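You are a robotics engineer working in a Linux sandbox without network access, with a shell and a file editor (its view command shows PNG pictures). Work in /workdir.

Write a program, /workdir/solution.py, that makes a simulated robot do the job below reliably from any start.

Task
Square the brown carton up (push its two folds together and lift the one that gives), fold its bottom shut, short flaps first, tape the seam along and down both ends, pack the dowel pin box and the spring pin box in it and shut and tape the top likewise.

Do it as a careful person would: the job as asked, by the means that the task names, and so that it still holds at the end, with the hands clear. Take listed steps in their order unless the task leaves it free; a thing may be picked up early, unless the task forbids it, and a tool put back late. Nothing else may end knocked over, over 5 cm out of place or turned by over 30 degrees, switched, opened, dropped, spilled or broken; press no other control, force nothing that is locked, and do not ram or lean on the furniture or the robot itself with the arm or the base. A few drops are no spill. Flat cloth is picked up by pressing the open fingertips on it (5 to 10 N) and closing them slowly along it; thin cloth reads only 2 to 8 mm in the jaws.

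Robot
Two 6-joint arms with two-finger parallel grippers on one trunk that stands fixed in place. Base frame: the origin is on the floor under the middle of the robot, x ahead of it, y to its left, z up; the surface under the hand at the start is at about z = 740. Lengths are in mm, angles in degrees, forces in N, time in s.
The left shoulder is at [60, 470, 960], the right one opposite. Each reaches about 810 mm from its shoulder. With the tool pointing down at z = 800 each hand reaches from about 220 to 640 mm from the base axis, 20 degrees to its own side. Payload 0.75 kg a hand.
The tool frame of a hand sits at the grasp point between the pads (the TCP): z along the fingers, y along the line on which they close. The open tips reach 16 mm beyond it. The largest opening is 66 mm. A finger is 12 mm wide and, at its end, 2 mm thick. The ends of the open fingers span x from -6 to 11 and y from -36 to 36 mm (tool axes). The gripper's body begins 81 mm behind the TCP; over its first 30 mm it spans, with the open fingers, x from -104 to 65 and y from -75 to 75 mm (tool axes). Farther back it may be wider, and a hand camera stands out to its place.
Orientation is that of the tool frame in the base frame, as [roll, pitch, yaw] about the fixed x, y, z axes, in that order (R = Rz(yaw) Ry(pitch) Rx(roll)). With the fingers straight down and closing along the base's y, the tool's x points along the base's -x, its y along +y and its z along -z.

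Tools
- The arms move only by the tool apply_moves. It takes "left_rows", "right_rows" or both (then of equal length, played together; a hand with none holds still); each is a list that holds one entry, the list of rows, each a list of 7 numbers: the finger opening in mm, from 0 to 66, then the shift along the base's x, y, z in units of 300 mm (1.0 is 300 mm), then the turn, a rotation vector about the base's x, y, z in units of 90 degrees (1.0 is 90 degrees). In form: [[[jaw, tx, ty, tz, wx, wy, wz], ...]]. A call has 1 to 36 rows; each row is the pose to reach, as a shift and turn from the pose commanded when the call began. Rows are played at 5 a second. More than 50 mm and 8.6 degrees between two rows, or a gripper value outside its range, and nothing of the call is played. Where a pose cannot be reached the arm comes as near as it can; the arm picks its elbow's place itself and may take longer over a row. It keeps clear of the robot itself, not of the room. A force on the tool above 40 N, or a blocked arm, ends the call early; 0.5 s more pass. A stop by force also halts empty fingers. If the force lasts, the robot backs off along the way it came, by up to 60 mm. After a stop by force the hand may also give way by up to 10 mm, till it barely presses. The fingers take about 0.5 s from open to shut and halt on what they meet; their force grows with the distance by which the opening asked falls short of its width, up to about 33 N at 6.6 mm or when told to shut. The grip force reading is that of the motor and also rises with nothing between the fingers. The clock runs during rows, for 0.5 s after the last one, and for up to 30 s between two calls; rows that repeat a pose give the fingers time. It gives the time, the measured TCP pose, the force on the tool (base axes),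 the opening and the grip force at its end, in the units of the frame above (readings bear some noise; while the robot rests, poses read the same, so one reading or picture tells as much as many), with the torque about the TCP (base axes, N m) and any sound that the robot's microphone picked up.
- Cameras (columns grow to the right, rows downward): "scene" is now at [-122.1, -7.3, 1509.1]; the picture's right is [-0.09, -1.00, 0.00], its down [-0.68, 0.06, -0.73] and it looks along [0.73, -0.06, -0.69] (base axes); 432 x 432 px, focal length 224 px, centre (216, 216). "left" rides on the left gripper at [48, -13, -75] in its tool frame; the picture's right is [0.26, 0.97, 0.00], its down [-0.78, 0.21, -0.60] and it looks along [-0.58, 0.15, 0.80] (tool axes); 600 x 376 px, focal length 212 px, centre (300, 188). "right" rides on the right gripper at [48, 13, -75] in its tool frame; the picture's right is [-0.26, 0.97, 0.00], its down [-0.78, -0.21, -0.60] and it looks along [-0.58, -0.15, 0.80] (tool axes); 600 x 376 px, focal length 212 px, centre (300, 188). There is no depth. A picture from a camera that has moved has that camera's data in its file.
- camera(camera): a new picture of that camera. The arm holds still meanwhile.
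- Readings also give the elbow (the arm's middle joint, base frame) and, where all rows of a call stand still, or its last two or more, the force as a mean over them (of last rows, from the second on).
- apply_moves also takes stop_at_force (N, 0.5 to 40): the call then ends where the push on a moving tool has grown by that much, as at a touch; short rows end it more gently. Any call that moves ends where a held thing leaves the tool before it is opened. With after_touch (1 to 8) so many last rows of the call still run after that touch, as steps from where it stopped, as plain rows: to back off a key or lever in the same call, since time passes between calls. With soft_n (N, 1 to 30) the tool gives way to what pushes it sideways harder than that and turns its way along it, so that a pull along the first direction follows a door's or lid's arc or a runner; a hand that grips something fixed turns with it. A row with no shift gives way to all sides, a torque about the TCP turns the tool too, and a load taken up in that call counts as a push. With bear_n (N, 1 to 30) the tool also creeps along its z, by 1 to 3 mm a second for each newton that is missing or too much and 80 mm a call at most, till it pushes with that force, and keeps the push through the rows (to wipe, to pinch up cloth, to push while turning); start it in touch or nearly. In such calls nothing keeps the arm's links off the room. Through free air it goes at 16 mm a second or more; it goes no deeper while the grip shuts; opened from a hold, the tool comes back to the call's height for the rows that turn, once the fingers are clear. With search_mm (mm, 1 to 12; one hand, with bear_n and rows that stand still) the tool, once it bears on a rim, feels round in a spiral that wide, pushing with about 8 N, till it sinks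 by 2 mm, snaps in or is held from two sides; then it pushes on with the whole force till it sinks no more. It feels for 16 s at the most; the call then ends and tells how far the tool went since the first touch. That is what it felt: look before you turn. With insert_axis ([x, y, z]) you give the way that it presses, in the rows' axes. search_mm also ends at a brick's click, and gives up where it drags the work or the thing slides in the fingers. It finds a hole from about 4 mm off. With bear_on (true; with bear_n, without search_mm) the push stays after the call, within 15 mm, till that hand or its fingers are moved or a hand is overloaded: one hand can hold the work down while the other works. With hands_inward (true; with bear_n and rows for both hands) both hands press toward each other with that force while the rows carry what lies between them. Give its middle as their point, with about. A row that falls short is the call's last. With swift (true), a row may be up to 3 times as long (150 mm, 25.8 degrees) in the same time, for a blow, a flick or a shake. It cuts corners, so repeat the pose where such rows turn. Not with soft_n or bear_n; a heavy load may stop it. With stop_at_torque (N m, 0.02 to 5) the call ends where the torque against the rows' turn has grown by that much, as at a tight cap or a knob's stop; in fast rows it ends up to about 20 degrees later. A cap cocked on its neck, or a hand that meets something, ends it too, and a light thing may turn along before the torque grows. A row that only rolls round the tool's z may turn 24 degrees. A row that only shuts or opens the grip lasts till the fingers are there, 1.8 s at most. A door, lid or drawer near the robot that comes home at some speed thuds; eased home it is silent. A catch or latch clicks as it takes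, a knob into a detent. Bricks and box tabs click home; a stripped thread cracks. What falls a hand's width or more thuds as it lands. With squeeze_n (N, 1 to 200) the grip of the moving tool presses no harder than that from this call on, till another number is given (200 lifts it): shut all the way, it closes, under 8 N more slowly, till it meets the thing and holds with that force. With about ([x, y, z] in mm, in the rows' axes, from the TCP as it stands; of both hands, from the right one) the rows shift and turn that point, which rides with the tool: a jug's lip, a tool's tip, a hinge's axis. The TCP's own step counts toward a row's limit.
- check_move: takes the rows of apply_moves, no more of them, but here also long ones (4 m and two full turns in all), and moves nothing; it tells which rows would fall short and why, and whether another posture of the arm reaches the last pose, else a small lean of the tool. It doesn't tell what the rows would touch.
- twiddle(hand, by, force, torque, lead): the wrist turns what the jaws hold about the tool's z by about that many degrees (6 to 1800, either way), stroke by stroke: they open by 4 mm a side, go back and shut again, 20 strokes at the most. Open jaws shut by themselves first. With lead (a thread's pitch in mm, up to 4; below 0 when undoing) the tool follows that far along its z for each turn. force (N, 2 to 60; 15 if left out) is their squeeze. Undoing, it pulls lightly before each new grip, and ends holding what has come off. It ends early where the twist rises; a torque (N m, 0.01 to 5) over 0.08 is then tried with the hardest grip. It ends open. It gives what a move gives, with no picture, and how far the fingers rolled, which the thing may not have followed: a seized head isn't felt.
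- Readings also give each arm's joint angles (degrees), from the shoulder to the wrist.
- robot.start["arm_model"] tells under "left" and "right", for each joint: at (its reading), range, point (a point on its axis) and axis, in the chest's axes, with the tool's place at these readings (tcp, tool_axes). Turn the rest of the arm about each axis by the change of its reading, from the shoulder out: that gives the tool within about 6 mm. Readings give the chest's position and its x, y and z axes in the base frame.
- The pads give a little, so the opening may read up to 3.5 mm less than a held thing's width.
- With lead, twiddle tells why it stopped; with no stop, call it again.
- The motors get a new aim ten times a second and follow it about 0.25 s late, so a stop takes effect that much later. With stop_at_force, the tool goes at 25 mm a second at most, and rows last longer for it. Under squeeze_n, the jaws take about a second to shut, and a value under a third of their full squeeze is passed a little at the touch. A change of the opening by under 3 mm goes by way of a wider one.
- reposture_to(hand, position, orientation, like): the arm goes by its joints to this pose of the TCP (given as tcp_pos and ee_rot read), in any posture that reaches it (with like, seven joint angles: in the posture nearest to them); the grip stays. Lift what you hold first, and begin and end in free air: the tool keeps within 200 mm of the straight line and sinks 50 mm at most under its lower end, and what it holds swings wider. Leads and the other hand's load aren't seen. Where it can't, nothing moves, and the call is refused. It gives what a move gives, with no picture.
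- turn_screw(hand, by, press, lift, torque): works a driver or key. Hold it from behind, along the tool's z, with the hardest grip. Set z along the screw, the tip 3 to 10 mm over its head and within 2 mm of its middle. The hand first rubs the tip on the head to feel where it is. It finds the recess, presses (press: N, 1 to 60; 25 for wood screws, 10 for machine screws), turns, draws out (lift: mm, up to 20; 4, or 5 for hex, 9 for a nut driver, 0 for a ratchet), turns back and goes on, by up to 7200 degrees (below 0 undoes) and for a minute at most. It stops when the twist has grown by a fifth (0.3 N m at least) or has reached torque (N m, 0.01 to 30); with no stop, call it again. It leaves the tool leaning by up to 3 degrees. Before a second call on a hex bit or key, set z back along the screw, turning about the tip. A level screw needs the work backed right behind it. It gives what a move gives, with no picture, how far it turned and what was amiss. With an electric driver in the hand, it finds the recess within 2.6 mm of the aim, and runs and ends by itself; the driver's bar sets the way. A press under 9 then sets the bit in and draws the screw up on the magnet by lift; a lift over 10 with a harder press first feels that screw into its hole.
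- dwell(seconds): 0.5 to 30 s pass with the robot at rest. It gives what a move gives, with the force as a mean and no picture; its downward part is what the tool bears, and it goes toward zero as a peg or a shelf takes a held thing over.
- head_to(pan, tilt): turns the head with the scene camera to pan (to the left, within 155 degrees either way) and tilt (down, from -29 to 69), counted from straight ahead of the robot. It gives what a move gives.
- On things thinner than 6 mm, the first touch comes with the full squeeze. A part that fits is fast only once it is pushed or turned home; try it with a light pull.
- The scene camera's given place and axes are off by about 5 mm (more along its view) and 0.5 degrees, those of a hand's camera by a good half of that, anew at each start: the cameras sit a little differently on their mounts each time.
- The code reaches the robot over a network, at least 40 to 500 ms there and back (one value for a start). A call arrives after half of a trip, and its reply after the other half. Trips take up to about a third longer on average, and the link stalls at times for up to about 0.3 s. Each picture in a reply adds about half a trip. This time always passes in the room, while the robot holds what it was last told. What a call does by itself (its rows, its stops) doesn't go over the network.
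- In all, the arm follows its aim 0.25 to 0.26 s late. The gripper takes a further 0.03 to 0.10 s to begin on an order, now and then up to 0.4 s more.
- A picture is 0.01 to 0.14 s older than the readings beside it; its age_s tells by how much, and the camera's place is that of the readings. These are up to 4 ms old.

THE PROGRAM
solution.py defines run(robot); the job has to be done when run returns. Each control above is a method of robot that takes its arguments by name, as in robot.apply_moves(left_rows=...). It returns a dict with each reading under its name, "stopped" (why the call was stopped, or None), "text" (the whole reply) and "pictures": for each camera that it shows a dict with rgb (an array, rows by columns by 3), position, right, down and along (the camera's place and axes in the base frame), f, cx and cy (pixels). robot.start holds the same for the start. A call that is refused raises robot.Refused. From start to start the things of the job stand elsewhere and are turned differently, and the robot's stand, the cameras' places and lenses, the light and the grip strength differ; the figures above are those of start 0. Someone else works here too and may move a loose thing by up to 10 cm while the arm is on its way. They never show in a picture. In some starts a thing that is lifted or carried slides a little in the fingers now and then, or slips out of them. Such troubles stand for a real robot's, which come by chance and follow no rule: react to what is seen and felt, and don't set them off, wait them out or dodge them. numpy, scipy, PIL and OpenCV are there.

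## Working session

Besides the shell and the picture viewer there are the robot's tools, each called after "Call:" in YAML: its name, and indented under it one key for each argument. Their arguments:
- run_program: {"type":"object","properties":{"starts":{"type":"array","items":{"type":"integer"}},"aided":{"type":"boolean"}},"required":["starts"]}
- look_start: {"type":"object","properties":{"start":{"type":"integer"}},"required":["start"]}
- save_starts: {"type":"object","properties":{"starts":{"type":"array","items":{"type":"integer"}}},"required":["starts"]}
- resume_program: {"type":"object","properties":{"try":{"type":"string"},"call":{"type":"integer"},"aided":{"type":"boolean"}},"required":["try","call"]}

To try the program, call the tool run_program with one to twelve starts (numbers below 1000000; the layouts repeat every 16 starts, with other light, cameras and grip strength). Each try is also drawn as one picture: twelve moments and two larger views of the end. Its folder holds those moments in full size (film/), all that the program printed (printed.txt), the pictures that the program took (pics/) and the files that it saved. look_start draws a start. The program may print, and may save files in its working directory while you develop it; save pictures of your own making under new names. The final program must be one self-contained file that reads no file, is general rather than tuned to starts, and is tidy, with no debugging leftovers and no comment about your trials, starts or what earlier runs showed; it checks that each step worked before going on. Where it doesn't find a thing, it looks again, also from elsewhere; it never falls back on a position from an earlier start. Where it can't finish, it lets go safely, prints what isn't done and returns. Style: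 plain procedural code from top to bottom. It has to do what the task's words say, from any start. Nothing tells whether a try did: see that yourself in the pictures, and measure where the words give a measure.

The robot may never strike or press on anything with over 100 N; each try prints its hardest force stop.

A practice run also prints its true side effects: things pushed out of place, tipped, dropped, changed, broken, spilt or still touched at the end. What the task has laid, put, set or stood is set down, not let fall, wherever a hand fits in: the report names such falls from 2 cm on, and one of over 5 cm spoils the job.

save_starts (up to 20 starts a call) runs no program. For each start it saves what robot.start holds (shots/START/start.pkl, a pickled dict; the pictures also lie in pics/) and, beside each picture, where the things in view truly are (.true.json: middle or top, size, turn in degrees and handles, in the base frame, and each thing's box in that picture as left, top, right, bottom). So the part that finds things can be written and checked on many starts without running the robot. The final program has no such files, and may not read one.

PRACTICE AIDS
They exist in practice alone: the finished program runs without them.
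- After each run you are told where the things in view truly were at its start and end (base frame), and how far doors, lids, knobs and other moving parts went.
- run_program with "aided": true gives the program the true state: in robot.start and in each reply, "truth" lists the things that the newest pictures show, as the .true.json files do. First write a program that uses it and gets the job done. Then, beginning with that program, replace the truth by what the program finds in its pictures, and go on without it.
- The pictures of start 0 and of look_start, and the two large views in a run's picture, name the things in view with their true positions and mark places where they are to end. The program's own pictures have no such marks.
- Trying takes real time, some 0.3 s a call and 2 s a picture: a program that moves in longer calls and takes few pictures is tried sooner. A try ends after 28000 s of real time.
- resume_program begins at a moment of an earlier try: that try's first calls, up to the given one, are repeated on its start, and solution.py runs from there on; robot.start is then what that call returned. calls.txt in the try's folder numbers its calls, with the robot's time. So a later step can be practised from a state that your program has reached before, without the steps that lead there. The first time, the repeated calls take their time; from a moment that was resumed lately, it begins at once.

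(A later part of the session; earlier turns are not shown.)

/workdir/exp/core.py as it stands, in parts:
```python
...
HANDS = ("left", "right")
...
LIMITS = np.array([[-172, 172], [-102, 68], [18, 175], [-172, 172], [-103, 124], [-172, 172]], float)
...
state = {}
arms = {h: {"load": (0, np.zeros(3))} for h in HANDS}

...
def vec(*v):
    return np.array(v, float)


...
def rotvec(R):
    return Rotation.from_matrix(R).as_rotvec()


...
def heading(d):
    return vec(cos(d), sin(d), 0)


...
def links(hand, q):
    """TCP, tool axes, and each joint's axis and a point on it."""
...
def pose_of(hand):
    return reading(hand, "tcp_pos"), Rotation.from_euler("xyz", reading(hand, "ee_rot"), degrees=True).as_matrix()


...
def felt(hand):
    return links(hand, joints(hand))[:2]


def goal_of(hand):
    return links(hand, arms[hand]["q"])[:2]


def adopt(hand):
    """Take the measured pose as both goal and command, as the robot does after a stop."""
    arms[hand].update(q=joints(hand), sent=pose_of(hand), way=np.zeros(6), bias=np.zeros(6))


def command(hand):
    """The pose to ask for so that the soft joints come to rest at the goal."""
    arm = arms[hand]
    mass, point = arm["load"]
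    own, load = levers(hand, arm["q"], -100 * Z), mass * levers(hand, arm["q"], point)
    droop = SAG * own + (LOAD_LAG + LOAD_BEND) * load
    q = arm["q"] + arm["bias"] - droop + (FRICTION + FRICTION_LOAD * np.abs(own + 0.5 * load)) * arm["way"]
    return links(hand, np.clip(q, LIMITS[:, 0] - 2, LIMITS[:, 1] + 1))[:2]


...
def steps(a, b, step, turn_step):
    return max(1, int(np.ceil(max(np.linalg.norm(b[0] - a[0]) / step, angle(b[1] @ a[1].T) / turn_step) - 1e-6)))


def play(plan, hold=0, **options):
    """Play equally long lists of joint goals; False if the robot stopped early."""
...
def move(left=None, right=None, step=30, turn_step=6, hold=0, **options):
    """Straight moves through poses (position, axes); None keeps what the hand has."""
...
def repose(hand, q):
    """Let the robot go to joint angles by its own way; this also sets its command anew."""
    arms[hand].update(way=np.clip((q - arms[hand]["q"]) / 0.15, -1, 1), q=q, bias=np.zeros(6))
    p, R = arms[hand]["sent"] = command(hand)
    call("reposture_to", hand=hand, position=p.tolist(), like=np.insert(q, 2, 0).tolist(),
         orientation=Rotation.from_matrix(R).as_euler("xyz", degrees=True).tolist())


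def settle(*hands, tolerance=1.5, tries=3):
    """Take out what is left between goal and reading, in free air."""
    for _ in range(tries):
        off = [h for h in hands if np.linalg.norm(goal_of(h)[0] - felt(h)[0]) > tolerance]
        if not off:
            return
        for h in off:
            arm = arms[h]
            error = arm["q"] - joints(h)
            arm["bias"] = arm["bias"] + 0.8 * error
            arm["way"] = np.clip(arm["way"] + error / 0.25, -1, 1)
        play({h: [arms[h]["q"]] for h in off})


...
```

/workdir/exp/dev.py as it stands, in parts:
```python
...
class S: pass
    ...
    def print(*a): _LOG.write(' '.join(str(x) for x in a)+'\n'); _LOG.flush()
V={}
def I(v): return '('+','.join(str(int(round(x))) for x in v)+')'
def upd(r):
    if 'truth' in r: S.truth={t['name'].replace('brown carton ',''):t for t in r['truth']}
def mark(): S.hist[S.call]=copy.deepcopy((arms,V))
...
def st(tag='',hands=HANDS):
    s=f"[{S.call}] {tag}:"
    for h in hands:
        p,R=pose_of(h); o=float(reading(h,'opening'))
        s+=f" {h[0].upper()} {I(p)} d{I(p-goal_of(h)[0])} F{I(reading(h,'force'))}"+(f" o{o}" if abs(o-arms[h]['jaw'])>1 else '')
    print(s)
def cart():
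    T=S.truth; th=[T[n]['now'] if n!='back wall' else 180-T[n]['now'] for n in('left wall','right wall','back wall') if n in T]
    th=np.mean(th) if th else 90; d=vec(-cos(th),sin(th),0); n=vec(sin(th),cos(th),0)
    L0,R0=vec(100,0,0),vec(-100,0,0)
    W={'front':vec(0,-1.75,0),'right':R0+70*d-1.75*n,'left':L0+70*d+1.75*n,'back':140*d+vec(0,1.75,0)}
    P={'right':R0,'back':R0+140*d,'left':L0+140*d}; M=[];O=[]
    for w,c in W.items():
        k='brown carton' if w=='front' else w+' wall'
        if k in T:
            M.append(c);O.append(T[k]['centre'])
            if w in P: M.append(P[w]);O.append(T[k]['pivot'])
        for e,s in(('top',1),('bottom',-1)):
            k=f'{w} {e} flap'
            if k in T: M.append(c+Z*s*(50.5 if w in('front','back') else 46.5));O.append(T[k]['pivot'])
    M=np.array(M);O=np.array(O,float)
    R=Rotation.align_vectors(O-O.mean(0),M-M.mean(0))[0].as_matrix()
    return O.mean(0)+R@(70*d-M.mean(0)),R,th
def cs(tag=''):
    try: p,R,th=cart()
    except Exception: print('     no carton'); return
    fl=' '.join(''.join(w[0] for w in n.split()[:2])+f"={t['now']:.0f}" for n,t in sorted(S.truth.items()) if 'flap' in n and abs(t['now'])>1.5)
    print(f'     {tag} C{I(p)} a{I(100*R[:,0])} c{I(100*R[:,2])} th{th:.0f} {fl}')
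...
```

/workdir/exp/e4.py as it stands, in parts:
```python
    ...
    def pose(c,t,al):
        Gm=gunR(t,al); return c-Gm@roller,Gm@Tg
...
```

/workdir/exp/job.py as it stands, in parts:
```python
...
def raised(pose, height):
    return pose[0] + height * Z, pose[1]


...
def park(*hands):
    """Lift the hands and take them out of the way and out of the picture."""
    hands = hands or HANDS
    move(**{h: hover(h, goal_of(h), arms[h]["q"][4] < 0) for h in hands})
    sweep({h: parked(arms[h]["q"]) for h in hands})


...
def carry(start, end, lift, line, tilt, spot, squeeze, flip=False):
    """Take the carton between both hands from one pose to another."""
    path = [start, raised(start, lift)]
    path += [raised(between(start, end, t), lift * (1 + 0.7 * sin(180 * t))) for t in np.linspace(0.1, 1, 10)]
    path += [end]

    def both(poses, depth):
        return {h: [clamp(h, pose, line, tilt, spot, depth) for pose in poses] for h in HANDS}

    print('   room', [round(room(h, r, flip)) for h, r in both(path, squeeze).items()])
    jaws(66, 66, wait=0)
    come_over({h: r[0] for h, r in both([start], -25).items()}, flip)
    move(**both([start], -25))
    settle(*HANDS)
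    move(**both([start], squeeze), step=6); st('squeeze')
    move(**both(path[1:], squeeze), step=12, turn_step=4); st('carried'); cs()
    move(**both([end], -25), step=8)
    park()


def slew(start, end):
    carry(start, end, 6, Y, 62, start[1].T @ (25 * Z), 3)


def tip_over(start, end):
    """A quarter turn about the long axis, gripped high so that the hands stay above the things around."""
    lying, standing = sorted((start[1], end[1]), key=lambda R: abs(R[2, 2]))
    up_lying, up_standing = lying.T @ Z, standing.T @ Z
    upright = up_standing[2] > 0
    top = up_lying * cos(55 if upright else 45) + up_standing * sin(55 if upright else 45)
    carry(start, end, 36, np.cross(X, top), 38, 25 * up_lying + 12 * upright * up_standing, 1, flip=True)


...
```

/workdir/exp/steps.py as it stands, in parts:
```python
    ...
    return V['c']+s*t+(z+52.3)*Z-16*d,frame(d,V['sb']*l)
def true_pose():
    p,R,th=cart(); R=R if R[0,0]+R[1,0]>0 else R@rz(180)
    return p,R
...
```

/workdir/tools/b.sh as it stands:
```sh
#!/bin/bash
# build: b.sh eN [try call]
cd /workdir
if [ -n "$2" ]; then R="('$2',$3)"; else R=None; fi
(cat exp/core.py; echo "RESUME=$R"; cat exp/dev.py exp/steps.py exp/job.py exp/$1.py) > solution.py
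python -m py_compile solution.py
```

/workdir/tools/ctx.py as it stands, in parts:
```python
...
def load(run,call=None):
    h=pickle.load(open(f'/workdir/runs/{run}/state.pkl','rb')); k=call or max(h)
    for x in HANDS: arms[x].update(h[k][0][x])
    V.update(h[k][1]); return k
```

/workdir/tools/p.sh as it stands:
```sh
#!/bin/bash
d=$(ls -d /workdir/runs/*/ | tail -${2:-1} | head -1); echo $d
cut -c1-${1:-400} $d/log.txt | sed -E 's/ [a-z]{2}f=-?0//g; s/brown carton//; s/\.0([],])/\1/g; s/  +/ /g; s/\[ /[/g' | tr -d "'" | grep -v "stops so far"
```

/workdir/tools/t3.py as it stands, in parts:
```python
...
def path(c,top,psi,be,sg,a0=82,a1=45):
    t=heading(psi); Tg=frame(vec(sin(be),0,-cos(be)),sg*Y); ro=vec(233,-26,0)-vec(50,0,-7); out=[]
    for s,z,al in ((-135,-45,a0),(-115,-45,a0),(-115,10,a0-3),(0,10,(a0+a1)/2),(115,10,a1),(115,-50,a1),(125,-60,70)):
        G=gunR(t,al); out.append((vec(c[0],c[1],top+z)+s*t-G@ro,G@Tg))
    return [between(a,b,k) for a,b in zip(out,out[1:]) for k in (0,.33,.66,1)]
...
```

```bash
cd /workdir && tools/p.sh
```

```text
/workdir/runs/055_start0/
 C(350,-9,861) a(-2,100,0) c(0,0,-100) th91 bb=88 fb=90 lb=90 rb=90
 room [21, 24]
[238] squeeze: L (382,110,868) d(3,4,0) F(-10,11,6) R (388,-128,870) d(4,-4,2) F(-10,-12,6)
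[239] carried: L (353,96,844) d(0,1,-2) F(-4,6,6) R (355,-134,848) d(2,1,3) F(-5,-5,7)
 C(427,-13,814) a(-54,84,0) c(84,54,0) th91 bb=88 fb=90 lb=90 rb=90
 no carton
(),stance(325,-20,90,1)); pic(scene,up); cs(); tr(red tape gun)
 ~~~~~~~~~~~^^
 File "solution.py", line 465, in true_stance
 p,R=true_pose(); return stance(p[0],p[1],bearing(R[:,0]),int(round(R[2,2])))
 ~~~~~~~~~^^
 File "solution.py", line 462, in true_pose
 p,R,th=cart(); R=R if R[0,0]+R[1,0]>0 else R@rz(180)
 ~~~~^^
 File "solution.py", line 361, in cart
 R=Rotation.align_vectors(O-O.mean(0),M-M.mean(0))[0].as_matrix()
 ~~~~~~~~~~~~~~~~~~~~~~^^^^^^^^^^^^^^^^^^^^^^^^^
 File "scipy/spatial/transform/_rotation.pyx", line 3560, in scipy.spatial.transform._rotation.Rotation.align_vectors
ValueError: Cannot align zero length primary vectors
```

View /workdir/runs/055_start0/film.png

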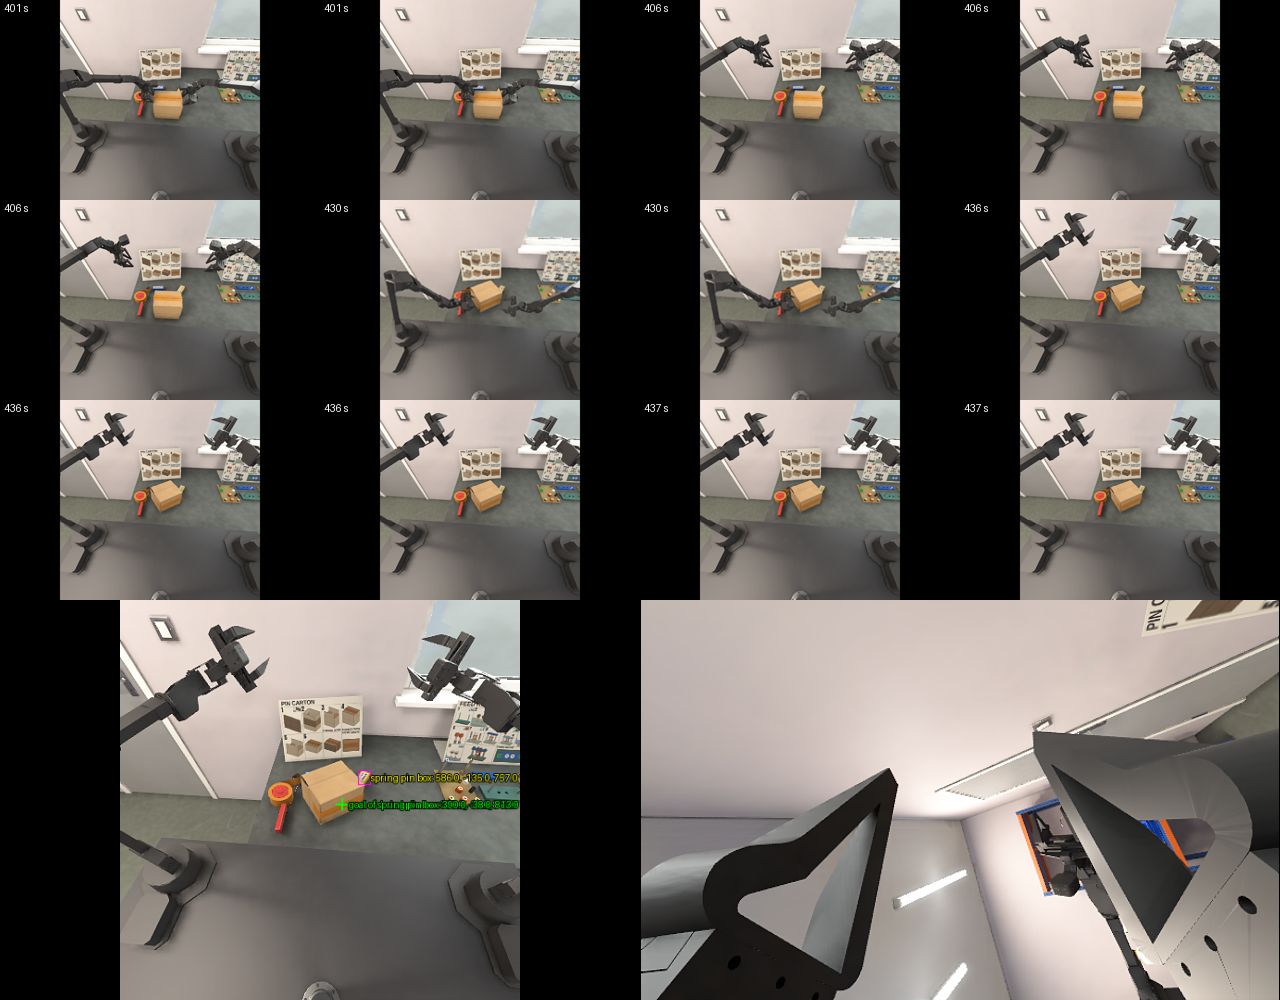

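```bash
cd /workdir && python - <<'E'
s=open('exp/job.py').read()
old=s[s.index("    move(**both([start], squeeze), step=6)"):s.index("    move(**both([end], -25), step=8)")]
new='''    press = dict(bear_n=squeeze, hands_inward=True)
    move(**both([start], -4), step=8); st('near')
    play({h: [arms[h]["q"]] for h in HANDS}, 8, **press); st('squeeze'); cs(); print(state['reading']['text'][:300])
    for k in range(1, len(path), 2):
        move(**both(path[k:k + 2], -4), step=12, turn_step=4, **press); st('carried'); cs()
'''
s=s.replace(old,new).replace("* up_standing, 1, flip=True)","* up_standing, 5, flip=True)")
s=s.replace("both(path, squeeze).items()","both(path, 0).items()")
open('exp/job.py','w').write(s)
s=open('exp/steps.py').read()
s=s.replace('''def true_pose():
    p,R,th=cart();''','''def true_pose():
    p,R,th=cart();''')
open('exp/steps.py','w').write(s)
E
python - <<'E'
import pickle
r=pickle.load(open('/workdir/runs/055_start0/reads.pkl','rb'))
k=max(r); print({n:{a:b for a,b in t.items() if a!='box'} for n,t in r[k]['truth'].items() if 'carton' in n or 'inside' in n})
E
tools/b.sh e24 runs/053_start0 226
```

```text
{'brown carton': {'name': 'brown carton', 'centre': [428.0, -14.0, 742.0], 'size': [200.0, 101.0, 4.0], 'yaw': -57.0, 'tilt': 0, 'foot_top_z': [740.0, 743.0]}, 'inside': {'name': 'brown carton inside', 'top': [390.0, -38.0, 813.0], 'size': [188.0, 128.0], 'yaw': -57.0}}
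```

Call:
resume_program:
  try: "runs/053_start0"
  call: 226
  aided: true

```text
start 0: the program ran to its end; ended at 443 s after 23 calls; force stops 0; side effects: none; picture: runs/056_start0/film.png
truly, at the start (base frame, mm): dowel pin box middle [597.0, 88.0, 757.0], turned 96.0 degrees; brown carton inside top [357.0, -32.0, 813.0], turned -101.0 degrees; spring pin box middle [580.0, -133.0, 757.0], turned 153.0 degrees; brown carton back wall middle [374.0, -177.0, 751.0], turned to 178.0 degrees (shut 90.0, open 0.0); brown carton back top flap middle [459.0, -194.0, 751.0], turned to 0.0 degrees (shut 90.0, open 0.0); brown carton back bottom flap middle [289.0, -161.0, 751.0], turned to 0.0 degrees (shut 90.0, open 0.0); red tape gun middle [415.0, 239.0, 769.0], turned 2.0 degrees; brown carton left bottom flap middle [326.0, 5.0, 748.0], turned to 0.0 degrees (shut 90.0, open 0.0); brown carton left wall middle [407.0, -10.0, 748.0], turned to 2.0 degrees (shut 90.0, open 0.0); brown carton front bottom flap middle [316.0, -24.0, 742.0], turned to 0.0 degrees (shut 90.0, open 0.0); brown carton front top flap middle [486.0, -56.0, 742.0], turned to 0.0 degrees (shut 90.0, open 0.0); brown carton left top flap middle [487.0, -26.0, 748.0], turned to 0.0 degrees (shut 90.0, open 0.0)
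truly, at the end (base frame, mm): brown carton middle [378.0, -17.0, 742.0], turned -95.0 degrees; dowel pin box middle [597.0, 88.0, 757.0], turned 96.0 degrees; brown carton inside top [334.0, -13.0, 813.0], turned -95.0 degrees; spring pin box middle [586.0, -135.0, 757.0], turned 154.0 degrees
truly, parts that move: brown carton back wall turns from 90 (shut) to 0 (open) degrees: 178 at the start, 89.3 to 178 on the way, 89.3 at the end; brown carton back top flap turns from 90 (shut) to 0 (open) degrees: 0 at the start, 0 to 0 on the way, 0 at the end; brown carton back bottom flap turns from 90 (shut) to 0 (open) degrees: 0 at the start, 0 to 87.9 on the way, 87.8 at the end; brown carton left bottom flap turns from 90 (shut) to 0 (open) degrees: 0 at the start, 0 to 89.8 on the way, 89.8 at the end; brown carton left wall turns from 90 (shut) to 0 (open) degrees: 2 at the start, 2 to 90.7 on the way, 90.7 at the end; brown carton front bottom flap turns from 90 (shut) to 0 (open) degrees: 0 at the start, 0 to 90.1 on the way, 90.1 at the end; brown carton front top flap turns from 90 (shut) to 0 (open) degrees: 0 at the start, 0 to 0.9 on the way, 0.9 at the end; brown carton left top flap turns from 90 (shut) to 0 (open) degrees: 0 at the start, 0 to 0 on the way, 0 at the end
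```

```bash
cd /workdir && tools/p.sh
```

```text
/workdir/runs/056_start0/
 C(350,-9,861) a(-2,100,0) c(0,0,-100) th91 bb=88 fb=90 lb=90 rb=90
 room [21, 24]
[238] near: L (381,112,867) d(1,1,-1) F(-9,6,4) R (386,-129,871) d(1,0,2) F(-11,-6,4)
[239] squeeze: L (384,110,867) d(5,-1,-1) F(-8,10,6) R (388,-128,871) d(4,1,2) F(-10,-10,5)
 C(352,-9,861) a(-3,100,0) c(0,0,-100) th91 bb=88 fb=90 lb=90 rb=90
time_s: 424.6
left_tcp_pos: [384.3, 110, 867.3]
left_ee_rot: [-121.7, 33.2, 134.1]
left_force: [-8.2, 9.5, 5.6]
left_mean force: [-9.83, 10.74, 5.32]
left_wrist_torque: [-0.01, 0.17, 0.02]
left_opening: 65.6
left_grip_force: 0.1
left_joint angles: [26.3, 38.3, 0, 94.3, -110.5, -73.4, 102.6]
left
[240] carried: L (388,108,904) d(9,-2,-8) F(11,8,-4) R (392,-128,909) d(8,2,-4) F(14,-8,-4)
 C(356,-10,880) a(-1,100,0) c(37,1,-93) th91 bb=88 fb=90 lb=90 rb=90
[241] carried: L (388,104,915) d(11,-3,-9) F(11,10,-2) R (393,-132,917) d(13,0,-7) F(14,-11,-4)
 C(366,-13,881) a(-1,100,2) c(65,2,-76) th91 bb=88 fb=90 lb=90 rb=90
[242] carried: L (383,102,916) d(12,-4,-10) F(10,12,-3) R (391,-135,920) d(17,0,-7) F(16,-13,-3)
 C(374,-16,878) a(-2,100,1) c(85,2,-52) th91 bb=88 fb=90 lb=90 rb=90
[243] carried: L (375,100,902) d(10,-3,-14) F(7,12,-6) R (386,-138,914) d(20,-1,-3) F(15,-15,-4)
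 C(381,-19,866) a(-2,100,0) c(97,2,-24) th91 bb=88 fb=90 lb=90 rb=90
[244] carried: L (363,100,880) d(6,-2,-14) F(-1,14,3) R (376,-140,897) d(19,-1,2) F(8,-15,8)
 C(384,-18,849) a(-1,100,1) c(100,1,9) th91 bb=88 fb=90 lb=90 rb=90
[245] carried: L (363,99,847) d(10,-1,2) F(-10,25,16) o64.8 R (377,-142,859) d(24,-1,13) F(2,-21,15)
 C(391,-18,820) a(2,100,0) c(99,-2,15) th91 bb=88 fb=90 lb=90 rb=90
 no carton
(),stance(325,-20,90,1)); pic(scene,up); cs(); tr(red tape gun)
 ~~~~~~~~~~~^^
 File "solution.py", line 465, in true_stance
 p,R=true_pose(); return stance(p[0],p[1],bearing(R[:,0]),int(round(R[2,2])))
 ~~~~~~~~~^^
 File "solution.py", line 462, in true_pose
 p,R,th=cart(); R=R if R[0,0]+R[1,0]>0 else R@rz(180)
 ~~~~^^
 File "solution.py", line 361, in cart
 R=Rotation.align_vectors(O-O.mean(0),M-M.mean(0))[0].as_matrix()
 ~~~~~~~~~~~~~~~~~~~~~~^^^^^^^^^^^^^^^^^^^^^^^^^
 File "scipy/spatial/transform/_rotation.pyx", line 3560, in scipy.spatial.transform._rotation.Rotation.align_vectors
ValueError: Cannot align zero length primary vectors
```

```bash
cd /workdir && python - <<'E'
s=open('exp/job.py').read()
old=s[s.index("    press = dict(bear_n"):s.index("    move(**both([end], -25), step=8)")]
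new='''    move(**both([start], squeeze), step=6); st('squeeze')
    for k in range(1, len(path), 2):
        move(**both(path[k:k + 2], squeeze), step=12, turn_step=4); st('carried'); cs(I(100*path[min(k+1,len(path)-1)][1][:,2])+str([I(np.degrees(rotvec(pose_of(h)[1]@goal_of(h)[1].T))) for h in HANDS]))
'''
s=s.replace(old,new).replace("* up_standing, 5, flip=True)","* up_standing, 8, flip=True)")
open('exp/job.py','w').write(s)
s=open('exp/dev.py').read()
s=s.replace('''    M=np.array(M);O=np.array(O,float)
''','''    if len(M)<3 or np.linalg.matrix_rank(np.array(M)-np.mean(M,0),tol=1)<2:
        t=T['inside']; a=heading(t['yaw']+180); up=-1 if t['top'][2]<0 else 0
        c=np.cross(a,Z); return vec(*t['top'])+45*c,np.column_stack([a,np.cross(c,a),c]),th
    M=np.array(M);O=np.array(O,float)
''')
open('exp/dev.py','w').write(s)
E
tools/b.sh e24 runs/053_start0 226
```

```text
(no output)
```

Call:
resume_program:
  try: "runs/053_start0"
  call: 226
  aided: true

```text
start 0: the program ran to its end; ended at 474 s after 41 calls; force stops 1, the hardest at 40 N; side effects: none; picture: runs/057_start0/film.png
truly, at the start (base frame, mm): dowel pin box middle [597.0, 88.0, 757.0], turned 96.0 degrees; brown carton inside top [357.0, -32.0, 813.0], turned -101.0 degrees; spring pin box middle [580.0, -133.0, 757.0], turned 153.0 degrees; brown carton back wall middle [374.0, -177.0, 751.0], turned to 178.0 degrees (shut 90.0, open 0.0); brown carton back top flap middle [459.0, -194.0, 751.0], turned to 0.0 degrees (shut 90.0, open 0.0); brown carton back bottom flap middle [289.0, -161.0, 751.0], turned to 0.0 degrees (shut 90.0, open 0.0); red tape gun middle [415.0, 239.0, 769.0], turned 2.0 degrees; brown carton left bottom flap middle [326.0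, 5.0, 748.0], turned to 0.0 degrees (shut 90.0, open 0.0); brown carton left wall middle [407.0, -10.0, 748.0], turned to 2.0 degrees (shut 90.0, open 0.0); brown carton front bottom flap middle [316.0, -24.0, 742.0], turned to 0.0 degrees (shut 90.0, open 0.0); brown carton front top flap middle [486.0, -56.0, 742.0], turned to 0.0 degrees (shut 90.0, open 0.0); brown carton left top flap middle [487.0, -26.0, 748.0], turned to 0.0 degrees (shut 90.0, open 0.0)
truly, at the end (base frame, mm): brown carton middle [408.0, -16.0, 798.0], turned -90.0 degrees; dowel pin box middle [597.0, 88.0, 757.0], turned 96.0 degrees; spring pin box middle [586.0, -135.0, 757.0], turned 154.0 degrees
truly, parts that move: brown carton back wall turns from 90 (shut) to 0 (open) degrees: 178 at the start, 89.3 to 178 on the way, 89.4 at the end; brown carton back top flap turns from 90 (shut) to 0 (open) degrees: 0 at the start, 0 to 0.8 on the way, 0.8 at the end; brown carton back bottom flap turns from 90 (shut) to 0 (open) degrees: 0 at the start, 0 to 87.9 on the way, 87.7 at the end; brown carton left bottom flap turns from 90 (shut) to 0 (open) degrees: 0 at the start, 0 to 89.8 on the way, 89.7 at the end; brown carton left wall turns from 90 (shut) to 0 (open) degrees: 2 at the start, 2 to 90.7 on the way, 90.6 at the end; brown carton front bottom flap turns from 90 (shut) to 0 (open) degrees: 0 at the start, 0 to 90.1 on the way, 90 at the end; brown carton front top flap turns from 90 (shut) to 0 (open) degrees: 0 at the start, 0 to 0.7 on the way, 0.7 at the end; brown carton left top flap turns from 90 (shut) to 0 (open) degrees: 0 at the start, 0 to 0 on the way, 0 at the end
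```

```bash
cd /workdir && tools/p.sh
```

```text
/workdir/runs/057_start0/
 C(350,-9,861) a(-2,100,0) c(0,0,-100) th91 bb=88 fb=90 lb=90 rb=90
 room [21, 24]
[238] squeeze: L (386,109,868) d(7,10,-1) F(-11,20,8) R (391,-128,870) d(7,-11,1) F(-12,-18,8)
[239] carried: L (385,106,906) d(6,8,-6) F(12,3,-4) R (389,-131,907) d(6,-13,-6) F(14,-5,-5)
 (16,0,-99)[(1,1,1), (-1,1,-1)] C(353,-12,882) a(-1,100,2) c(37,3,-93) th91 bb=88 fb=90 lb=90 rb=90
[240] carried: L (381,105,917) d(4,9,-7) F(12,3,-3) R (386,-133,920) d(6,-13,-4) F(13,-4,-5)
 (45,0,-89)[(1,1,1), (-1,0,-2)] C(359,-13,885) a(-1,100,1) c(65,2,-76) th91 bb=88 fb=90 lb=90 rb=90
[241] carried: L (376,102,918) d(4,8,-8) F(8,5,-3) R (384,-136,924) d(10,-13,-3) F(14,-6,-4)
 (71,0,-71)[(1,1,1), (-1,1,-2)] C(368,-17,881) a(-2,100,1) c(85,2,-52) th91 bb=88 fb=90 lb=90 rb=90
[242] carried: L (369,100,906) d(4,9,-10) F(7,5,-6) R (379,-138,915) d(13,-14,-1) F(14,-7,-5)
 (89,0,-45)[(2,0,1), (0,1,-3)] C(375,-18,869) a(-1,100,1) c(98,2,-22) th91 bb=88 fb=90 lb=90 rb=90
[243] carried: L (358,99,882) d(1,10,-13) F(-2,9,2) R (370,-142,896) d(13,-15,1) F(7,-10,7)
 (99,0,-16)[(3,0,0), (0,1,-3)] C(379,-19,850) a(0,100,2) c(99,0,11) th91 bb=88 fb=90 lb=90 rb=90
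[244] carried: L (361,98,847) d(8,10,2) F(-8,24,16) o64.6 R (374,-144,855) d(21,-16,10) F(3,-20,12)
 (100,0,0)[(0,0,2), (2,0,-5)] C(387,-20,819) a(3,100,0) c(99,-3,11) th91 bb=88 fb=90 lb=90 rb=90
 C(376,-19,813) a(9,100,0) c(100,-9,0) th90 
 room [15, 24]
[257] squeeze: L (413,98,847) d(7,11,2) F(-12,19,8) R (389,-137,844) d(2,-9,0) F(-13,-19,9)
[258] carried: L (402,100,885) d(7,12,-4) F(15,3,-4) R (380,-136,880) d(3,-8,-8) F(12,-6,-7)
 (98,-8,16)[(1,1,1), (-1,1,-1)] C(376,-15,848) a(9,100,2) c(98,-9,15) th91 bb=88 fb=90 lb=90 rb=90
[259] carried: L (377,100,898) d(6,12,-3) F(11,7,-3) R (365,-137,891) d(7,-9,-7) F(14,-8,-7)
 (89,-6,45)[(1,1,1), (-1,1,-1)] C(367,-17,857) a(7,100,3) c(89,-7,45) th91 bb=88 fb=90 lb=90 rb=90
[260] carried: L (352,99,897) d(4,11,-5) F(9,9,-2) R (350,-138,891) d(12,-11,-7) F(13,-11,-7)
 (71,-4,71)[(1,0,0), (-1,1,-3)] C(359,-19,858) a(4,100,3) c(71,-5,71) th91 bb=88 fb=90 lb=90 rb=90
[261] carried: L (327,98,879) d(2,10,-9) F(6,9,-6) R (335,-141,883) d(15,-13,-3) F(16,-13,-7)
 (45,-2,89)[(2,0,0), (-1,1,-4)] C(349,-22,850) a(2,100,1) c(45,-2,89) th91 bb=88 fb=90 lb=90 rb=90
[262] carried: L (302,100,851) d(-2,11,-13) F(-4,15,4) R (321,-140,864) d(19,-12,1) F(11,-17,7)
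 (16,-1,99)[(3,0,0), (1,2,-5)] C(340,-20,834) a(0,100,1) c(13,-1,99) th91 bb=88 fb=90 lb=90 rb=90
 [263] STOP stopped in row 6 (left hand): the force on the tool passed its limit at 40 N (the readings
[263] carried: L (291,102,804) d(0,0,0) F(0,0,-2) R (315,-139,819) d(0,0,0) F(4,2,-8)
 (0,0,100)[(0,0,0), (0,0,0)] C(336,-16,795) a(-1,100,0) c(-4,0,100) th91 bb=88 fb=90 lb=90 rb=90
 no carton
 
Traceback (most recent call last):
 File "solution.py", line 387, in run
 try: main()
 ~~~~^^
 File "solution.py", line 586, in main
 splay(true_stance())
 ~~~~~~~~~~~^^
 File "solution.py", line 468, in true_stance
 p,R=true_pose(); return stance(p[0],p[1],bearing(R[:,0]),int(round(R[2,2])))
 ~~~~~~~~~^^
 File "solution.py", line 465, in true_pose
 p,R,th=cart(); R=R if R[0,0]+R[1,0]>0 else R@rz(180)
 ~~~~^^
 File "solution.py", line 361, in cart
 t=T[inside]; a=heading(t[yaw]+180); up=-1 if t[top][2]<0 else 0
 ~^^^^^^^^^^
KeyError: inside
```

```bash
cd /workdir && python - <<'E'
s=open('exp/core.py').read()
s=s.replace('''sent=pose_of(hand), way=np.zeros(6), bias=np.zeros(6))''','''sent=pose_of(hand), way=np.zeros(6), bias=np.zeros(6), trim=np.zeros(3))''')
s=s.replace('''    return links(hand, np.clip(q, LIMITS[:, 0] - 2, LIMITS[:, 1] + 1))[:2]
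''','''    p, R = links(hand, np.clip(q, LIMITS[:, 0] - 2, LIMITS[:, 1] + 1))[:2]
    return p + arm["trim"], R
''')
s=s.replace('''q=q, bias=np.zeros(6))''','''q=q, bias=np.zeros(6), trim=np.zeros(3))''')
s=s.replace('''arms = {h: {"load": (0, np.zeros(3))} for h in HANDS}''','''arms = {h: {"load": (0, np.zeros(3)), "trim": np.zeros(3)} for h in HANDS}''')
s=s.replace('''def goal_of(hand):
    return links(hand, arms[hand]["q"])[:2]
''','''def goal_of(hand):
    return links(hand, arms[hand]["q"])[:2]


def lag(hand):
    return goal_of(hand)[0] - felt(hand)[0]
''')
s=s.replace("np.linalg.norm(goal_of(h)[0] - felt(h)[0])","np.linalg.norm(lag(h))")
open('exp/core.py','w').write(s)
s=open('exp/job.py').read()
old=s[s.index("    move(**both([start], squeeze), step=6)"):s.index("    park()\n\n\ndef slew")]
new='''    for k, pose in enumerate(path):
        move(**both([pose], squeeze), step=12 if 0 < k < len(path) - 1 else 6, turn_step=4)
        if k%2==0 or k==len(path)-1: st('carried'); cs(I(100*pose[1][:,2]))
        common, a = (lag("left") + lag("right")) / 2, pose[1][:, 0]
        for h in HANDS:
            arms[h]["trim"] = arms[h]["trim"] + 0.6 * (lag(h) - (lag(h) - common) @ a * a)
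    move(**both([end], 0), step=4)
    for h in HANDS:
        arms[h]["trim"] = np.zeros(3)
    move(**both([end], -25), step=5)
'''
s=s.replace(old,new).replace("* up_standing, 8, flip=True)","* up_standing, 10, flip=True)")
s=s.replace("    path += [end]\n","    path += [raised(end, 10), raised(end, 1)]\n")
open('exp/job.py','w').write(s)
s=open('exp/dev.py').read()
old=s[s.index("    if len(M)<3 or"):s.index("    M=np.array(M);O=np.array(O,float)\n")]
new='''    if len(M)<3 or np.linalg.matrix_rank(np.array(M)-np.mean(M,0),tol=1)<2:
        t=T['brown carton']; a=heading(t['yaw']+180); p=vec(*t['centre']); print('     (front wall only)',t)
        up=0 if p[2]<760 else 1 if p[2]<830 else -1
        c=up*Z if up else np.cross(a,Z); R=np.column_stack([a,np.cross(c,a),c]); return p+71.75*R[:,1]*(1 if up==0 else V.get('fs',1)),R,th
'''
s=s.replace(old,new)
open('exp/dev.py','w').write(s)
E
tools/b.sh e24 runs/053_start0 226; python - <<'E'
import pickle
r=pickle.load(open('/workdir/runs/057_start0/reads.pkl','rb'))
for k in (262,263,max(r)): print(k,list(r[k]['truth']))
E
```

```text
262 ['brown carton', 'dowel pin box', 'inside', 'spring pin box', 'right wall', 'left wall', 'right top flap', 'left top flap', 'right bottom flap', 'left bottom flap', 'back wall', 'back bottom flap', 'back top flap', 'front bottom flap', 'front top flap', 'red tape gun']
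263 ['brown carton', 'dowel pin box', 'inside', 'spring pin box', 'right wall', 'left wall', 'right top flap', 'left top flap', 'right bottom flap', 'left bottom flap', 'back wall', 'back bottom flap', 'back top flap', 'front bottom flap', 'front top flap', 'red tape gun']
267 ['brown carton', 'dowel pin box', 'spring pin box']
```

View /workdir/runs/057_start0/film.png

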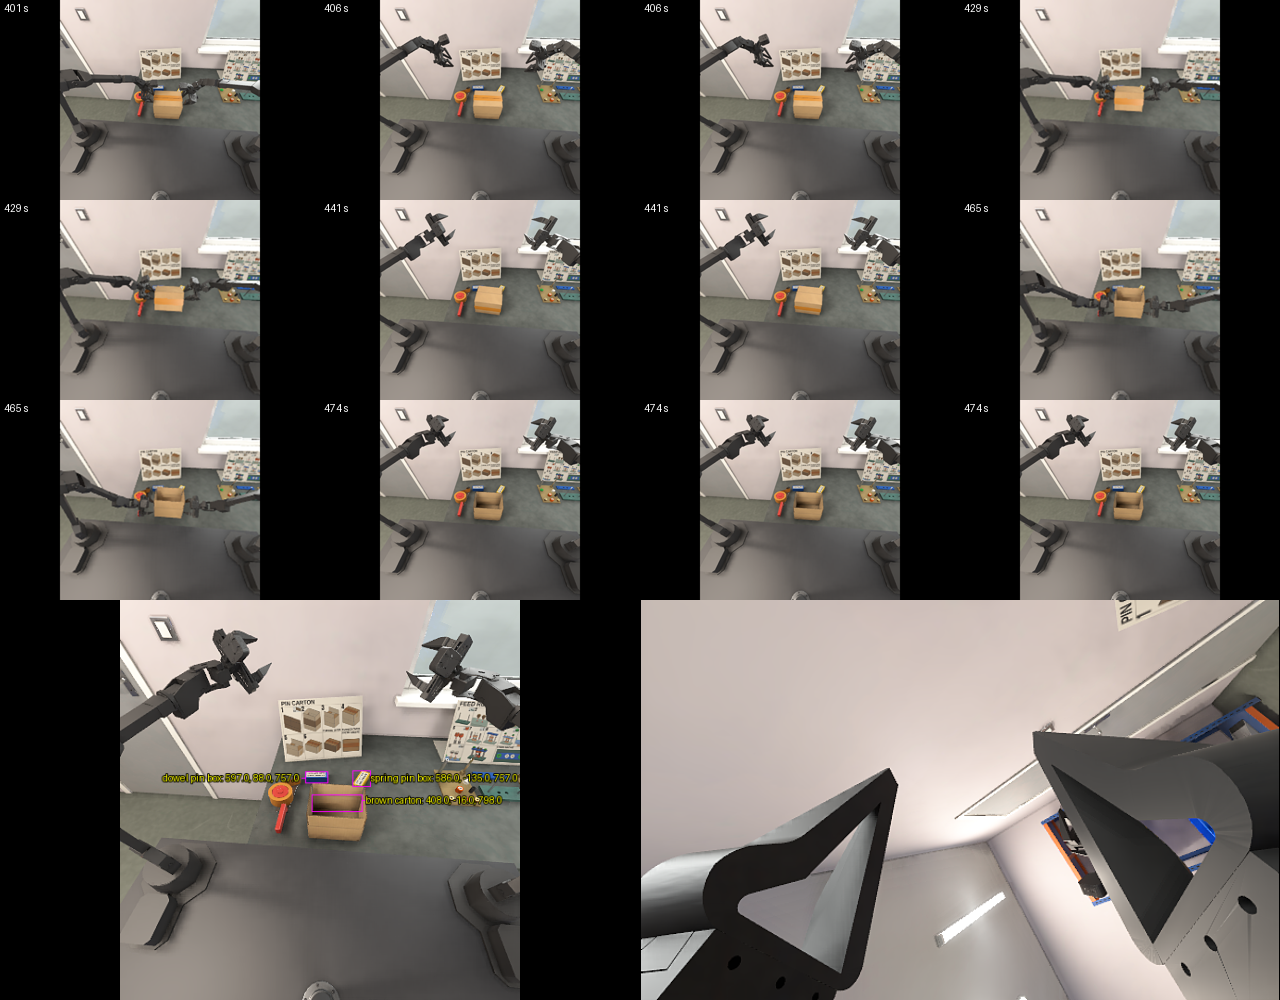

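```bash
cd /workdir && python - <<'E'
s=open('exp/dev.py').read()
s=s.replace("if 'truth' in r: S.truth={t['name'].replace('brown carton ',''):t for t in r['truth']}","if 'truth' in r: S.truth={**S.truth,**{t['name'].replace('brown carton ',''):t for t in r['truth']}}")
open('exp/dev.py','w').write(s)
E
tools/b.sh e24 runs/053_start0 226
```

```text
(no output)
```

Call:
resume_program:
  try: "runs/053_start0"
  call: 226
  aided: true

```text
start 0: the program ran to its end; ended at 511 s after 75 calls; force stops 1, the hardest at 40 N; side effects: pin carton back top is still touched; pin carton front top is still touched; picture: runs/058_start0/film.png
truly, at the start (base frame, mm): dowel pin box middle [597.0, 88.0, 757.0], turned 96.0 degrees; brown carton inside top [357.0, -32.0, 813.0], turned -101.0 degrees; spring pin box middle [580.0, -133.0, 757.0], turned 153.0 degrees; brown carton back wall middle [374.0, -177.0, 751.0], turned to 178.0 degrees (shut 90.0, open 0.0); brown carton back top flap middle [459.0, -194.0, 751.0], turned to 0.0 degrees (shut 90.0, open 0.0); brown carton back bottom flap middle [289.0, -161.0, 751.0], turned to 0.0 degrees (shut 90.0, open 0.0); red tape gun middle [415.0, 239.0, 769.0], turned 2.0 degrees; brown carton left bottom flap middle [326.0, 5.0, 748.0], turned to 0.0 degrees (shut 90.0, open 0.0); brown carton left wall middle [407.0, -10.0, 748.0], turned to 2.0 degrees (shut 90.0, open 0.0); brown carton front bottom flap middle [316.0, -24.0, 742.0], turned to 0.0 degrees (shut 90.0, open 0.0); brown carton front top flap middle [486.0, -56.0, 742.0], turned to 0.0 degrees (shut 90.0, open 0.0); brown carton left top flap middle [487.0, -26.0, 748.0], turned to 0.0 degrees (shut 90.0, open 0.0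)
truly, at the end (base frame, mm): brown carton middle [404.0, -16.0, 792.0], turned -92.0 degrees; dowel pin box middle [597.0, 88.0, 757.0], turned 96.0 degrees; brown carton inside top [331.0, -13.0, 750.0], turned -92.0 degrees; spring pin box middle [586.0, -135.0, 757.0], turned 154.0 degrees; brown carton front top flap middle [441.0, -17.0, 848.0], turned to -80.4 degrees (shut 90.0, open 0.0); brown carton back top flap middle [227.0, -12.0, 854.0], turned to -82.6 degrees (shut 90.0, open 0.0); brown carton back wall middle [260.0, -13.0, 798.0], turned to 91.4 degrees (shut 90.0, open 0.0); brown carton front bottom flap middle [366.0, -14.0, 743.0], turned to 90.0 degrees (shut 90.0, open 0.0); brown carton right top flap middle [331.0, -116.0, 877.0], turned to 0.2 degrees (shut 90.0, open 0.0); brown carton back bottom flap middle [294.0, -15.0, 744.0], turned to 87.7 degrees (shut 90.0, open 0.0); brown carton left top flap middle [339.0, 87.0, 877.0], turned to 0.0 degrees (shut 90.0, open 0.0); brown carton right wall middle [328.0, -116.0, 795.0], turned to 88.6 degrees (shut 90.0, open 0.0); brown carton left wall middle [336.0, 87.0, 795.0], turned to 88.6 degrees (shut 90.0, open 0.0); brown carton right bottom flap middle [327.0, -81.0, 748.0], turned to 89.7 degrees (shut 90.0, open 0.0); brown carton left bottom flap middle [334.0, 52.0, 748.0], turned to 89.7 degrees (shut 90.0, open 0.0); red tape gun middle [422.0, 226.0, 769.0], turned -1.0 degrees
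truly, parts that move: brown carton back wall turns from 90 (shut) to 0 (open) degrees: 178 at the start, 89.3 to 178 on the way, 91.4 at the end; brown carton back top flap turns from 90 (shut) to 0 (open) degrees: 0 at the start, -82.6 to 0.8 on the way, -82.6 at the end; brown carton back bottom flap turns from 90 (shut) to 0 (open) degrees: 0 at the start, 0 to 87.9 on the way, 87.7 at the end; brown carton left bottom flap turns from 90 (shut) to 0 (open) degrees: 0 at the start, 0 to 89.8 on the way, 89.7 at the end; brown carton left wall turns from 90 (shut) to 0 (open) degrees: 2 at the start, 2 to 90.7 on the way, 88.6 at the end; brown carton front bottom flap turns from 90 (shut) to 0 (open) degrees: 0 at the start, 0 to 90.1 on the way, 90 at the end; brown carton front top flap turns from 90 (shut) to 0 (open) degrees: 0 at the start, -80.4 to 0.8 on the way, -80.4 at the end; brown carton left top flap turns from 90 (shut) to 0 (open) degrees: 0 at the start, 0 to 0 on the way, 0 at the end
```

```bash
cd /workdir && tools/p.sh
```

```text
/workdir/runs/058_start0/
 C(350,-9,861) a(-2,100,0) c(0,0,-100) th91 bb=88 fb=90 lb=90 rb=90
 room [21, 24]
[238] carried: L (387,109,867) d(8,12,-1) F(-12,24,9) R (393,-127,870) d(9,-12,1) F(-11,-22,8)
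 (0,0,-100) C(356,-9,861) a(-2,100,0) c(0,0,-100) th91 bb=88 fb=90 lb=90 rb=90
[240] carried: L (379,108,909) d(-1,12,-3) F(11,6,-4) R (384,-128,909) d(0,-12,-3) F(14,-5,-6)
 (16,0,-99) C(348,-10,897) a(-2,100,1) c(16,1,-99) th91 bb=88 fb=90 lb=90 rb=90
[242] carried: L (376,106,924) d(0,12,0) F(12,6,-3) R (383,-131,924) d(3,-13,-1) F(14,-8,-4)
 (45,0,-89) C(352,-12,899) a(-2,100,2) c(50,2,-86) th91 bb=88 fb=90 lb=90 rb=90
[244] carried: L (370,103,924) d(-1,12,-2) F(10,8,-3) R (377,-134,928) d(4,-13,2) F(16,-9,-4)
 (71,0,-71) C(355,-15,895) a(-1,100,1) c(75,2,-66) th91 bb=88 fb=90 lb=90 rb=90
[246] carried: L (363,102,912) d(-2,13,-3) F(8,9,-6) R (370,-136,919) d(4,-14,3) F(16,-11,-3)
 (89,0,-45) C(359,-16,880) a(0,100,2) c(92,0,-39) th91 bb=88 fb=90 lb=90 rb=90
[248] carried: L (357,104,889) d(0,17,-6) F(-2,18,2) R (359,-139,897) d(2,-14,2) F(8,-17,8)
 (99,0,-16) C(362,-15,856) a(6,100,4) c(99,-6,-10) th91 bb=88 fb=90 lb=90 rb=90
[250] carried: L (352,103,855) d(-2,17,0) F(-2,17,3) R (354,-143,856) d(1,-17,1) F(7,-20,9)
 (100,0,0) C(362,-15,821) a(10,99,7) c(100,-10,1) th91 bb=88 fb=90 lb=90 rb=90
[251] carried: L (351,104,845) d(-2,18,-2) F(-8,24,3) R (354,-140,854) d(1,-14,7) F(0,-24,15)
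 (100,0,0) C(360,-14,814) a(9,100,1) c(100,-9,0) th91 bb=88 fb=90 lb=90 rb=90
 C(358,-17,814) a(9,100,0) c(100,-9,0) th91 bb=88 fb=90 lb=90 rb=90
 room [17, 25]
[265] carried: L (395,100,844) d(7,13,0) F(-12,24,8) R (373,-135,845) d(5,-11,1) F(-14,-23,12)
 (100,-9,0) C(362,-14,814) a(9,100,0) c(100,-9,-1) th91 bb=88 fb=90 lb=90 rb=90
[267] carried: L (380,100,889) d(2,13,0) F(13,6,-4) R (362,-136,885) d(1,-12,-3) F(12,-7,-8)
 (98,-8,16) C(355,-15,853) a(8,100,3) c(99,-8,15) th91 bb=88 fb=90 lb=90 rb=90
[269] carried: L (359,99,902) d(0,11,1) F(11,7,-3) R (344,-138,898) d(-1,-14,0) F(13,-8,-7)
 (89,-6,45) C(346,-18,863) a(8,100,4) c(88,-9,46) th91 bb=88 fb=90 lb=90 rb=90
[271] carried: L (339,99,903) d(0,11,1) F(8,10,-2) R (332,-139,899) d(3,-15,1) F(16,-12,-7)
 (71,-5,71) C(342,-19,865) a(5,100,4) c(70,-7,71) th91 bb=88 fb=90 lb=90 rb=90
[273] carried: L (318,99,885) d(-2,12,-3) F(5,12,-5) R (318,-140,886) d(4,-15,1) F(16,-16,-7)
 (45,-3,89) C(335,-21,854) a(3,100,4) c(44,-5,90) th91 bb=88 fb=90 lb=90 rb=90
[275] carried: L (302,103,860) d(0,16,-4) F(-4,21,5) R (303,-142,862) d(3,-16,-1) F(12,-23,8)
 (16,-1,99) C(329,-20,835) a(7,100,5) c(16,-7,98) th91 bb=88 fb=90 lb=90 rb=90
[277] carried: L (293,105,819) d(-1,19,-3) F(-10,32,5) R (293,-142,824) d(-2,-16,1) F(3,-31,13)
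 (0,0,100) C(323,-18,800) a(11,99,4) c(4,-5,100) th91 bb=88 fb=90 lb=90 rb=90
 note ["right hand out of reach, approached as far as the arm can: row 2 (row 2: the arm would meet the robots body; short by 5.0 mm and 0.0 degrees)"]
[278] carried: L (293,106,812) d(0,0,0) F(-11,32,4) R (294,-140,823) d(0,0,0) F(2,-29,15)
 (0,0,100) C(324,-17,796) a(11,99,1) c(4,-1,100) th90 bb=88 fb=90 lb=90 rb=90
 [279] STOP stopped in row 3 (left hand): the force on the tool passed its limit at 40 N (the readings
 C(329,-16,795) a(7,100,0) c(4,0,100) th89 bb=88 fb=90 lb=90 rb=90
 ape gun:(422,226,769) yaw-1 tilt0
[291] in: L (282,-3,911) d(-1,0,-2) F(-3,3,-2) R (375,-28,912) d(1,1,-1) F(-8,-9,0)
 C(329,-16,795) a(7,100,0) c(4,0,100) th89 bb=88 fb=90 lb=90 rb=90
[293] (56, 5, 5): L (266,0,913) d(5,1,1) F(9,-11,-2) R (394,-27,913) d(-2,2,1) F(-13,-9,1)
 C(330,-15,795) a(5,100,0) c(2,0,100) th89 bb=88 bt=-6 fb=90 ft=-6 lb=90 rb=90
[294] (54, -10, 5): L (256,1,914) d(9,1,5) F(12,-11,-1) R (405,-26,911) d(-5,5,2) F(-16,-8,2)
 C(331,-14,795) a(4,100,0) c(2,0,100) th89 bb=88 bt=-14 fb=90 ft=-14 lb=90 rb=90
[295] (52, -20, 5): L (247,1,912) d(8,1,7) F(10,-10,1) R (413,-26,908) d(-6,5,3) F(-16,-8,2)
 C(332,-14,795) a(4,100,0) c(4,0,100) th89 bb=88 bt=-24 fb=90 ft=-17 lb=90 rb=90
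[296] (50, -32, 5): L (238,2,908) d(8,1,10) F(9,-10,2) R (422,-26,905) d(-5,6,6) F(-15,-8,4)
 C(332,-14,795) a(4,100,0) c(4,0,100) th89 bb=88 bt=-32 fb=90 ft=-25 lb=90 rb=90
[297] (50, -45, 3): L (230,1,898) d(8,-1,7) F(6,-2,8) R (431,-26,899) d(-5,6,7) F(-12,-5,6)
 C(332,-15,795) a(3,100,0) c(4,0,100) th89 bb=88 bt=-43 fb=90 ft=-33 lb=90 rb=90
[298] (50, -58, 3): L (224,1,889) d(9,-1,7) F(6,-2,9) R (438,-26,891) d(-5,8,9) F(-12,-6,8)
 C(332,-15,795) a(3,100,0) c(4,0,100) th89 bb=88 bt=-55 fb=90 ft=-46 lb=90 rb=90
[299] (50, -70, 0): L (218,0,880) d(7,-2,7) F(2,-2,8) R (444,-28,882) d(-3,6,9) F(1,3,9)
 C(332,-15,795) a(3,100,0) c(4,0,100) th89 bb=88 bt=-68 fb=90 ft=-61 lb=90 rb=90
[300] (50, -85, 0): L (214,0,869) d(6,-2,8) F(4,-4,9) R (448,-28,869) d(-1,5,9) F(-4,-1,8)
 C(332,-15,795) a(4,100,0) c(4,0,100) th89 bb=88 bt=-82 fb=90 ft=-79 lb=90 rb=90
```

```bash
cd /workdir && cat > tools/moved.py <<'E'
import pickle,sys,glob
run=sys.argv[1] if len(sys.argv)>1 else sorted(glob.glob('/workdir/runs/*'))[-1]
r=pickle.load(open(run+'/reads.pkl','rb')); last={}
for k in sorted(r):
    for n in('red tape gun','dowel pin box','spring pin box'):
        t=r[k]['truth'].get(n)
        if t and (n not in last or max(abs(a-b) for a,b in zip(t['centre'],last[n]))>1.5):
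            last[n]=t['centre']; print(k,n,t['centre'],t['yaw'],'L',r[k].get('left_tcp_pos'),'R',r[k].get('right_tcp_pos'))
E
python tools/moved.py; ls runs/058_start0; sed -n '262,283p' runs/058_start0/calls.txt | cut -c1-100
```

```text
227 red tape gun [422.0, 226.0, 769.0] -1.0 L [348.7, 128.3, 1010.9] R [350.4, -145.6, 1015.4]
227 dowel pin box [597.0, 88.0, 757.0] 96.0 L [348.7, 128.3, 1010.9] R [350.4, -145.6, 1015.4]
227 spring pin box [586.0, -135.0, 757.0] 154.0 L [348.7, 128.3, 1010.9] R [350.4, -145.6, 1015.4]
01_lying_scene.png
02_up_scene.png
03_in_scene.png
04_out_scene.png
calls.txt
film
film.png
log.txt
pics
printed.txt
reads.pkl
rec.pkl
solution.py
state.pkl
262 457.3 s apply_moves
263 458.3 s apply_moves
264 459.1 s apply_moves
265 461.0 s apply_moves
266 462.2 s apply_moves
267 463.6 s apply_moves
268 464.9 s apply_moves
269 466.1 s apply_moves
270 467.6 s apply_moves
271 468.9 s apply_moves
272 470.1 s apply_moves
273 471.6 s apply_moves
274 472.8 s apply_moves
275 474.4 s apply_moves
276 475.7 s apply_moves
277 477.0 s apply_moves
278 478.1 s apply_moves
279 479.2 s apply_moves
280 481.1 s apply_moves
281 483.1 s apply_moves
282 486.2 s apply_moves
283 486.4 s camera
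```

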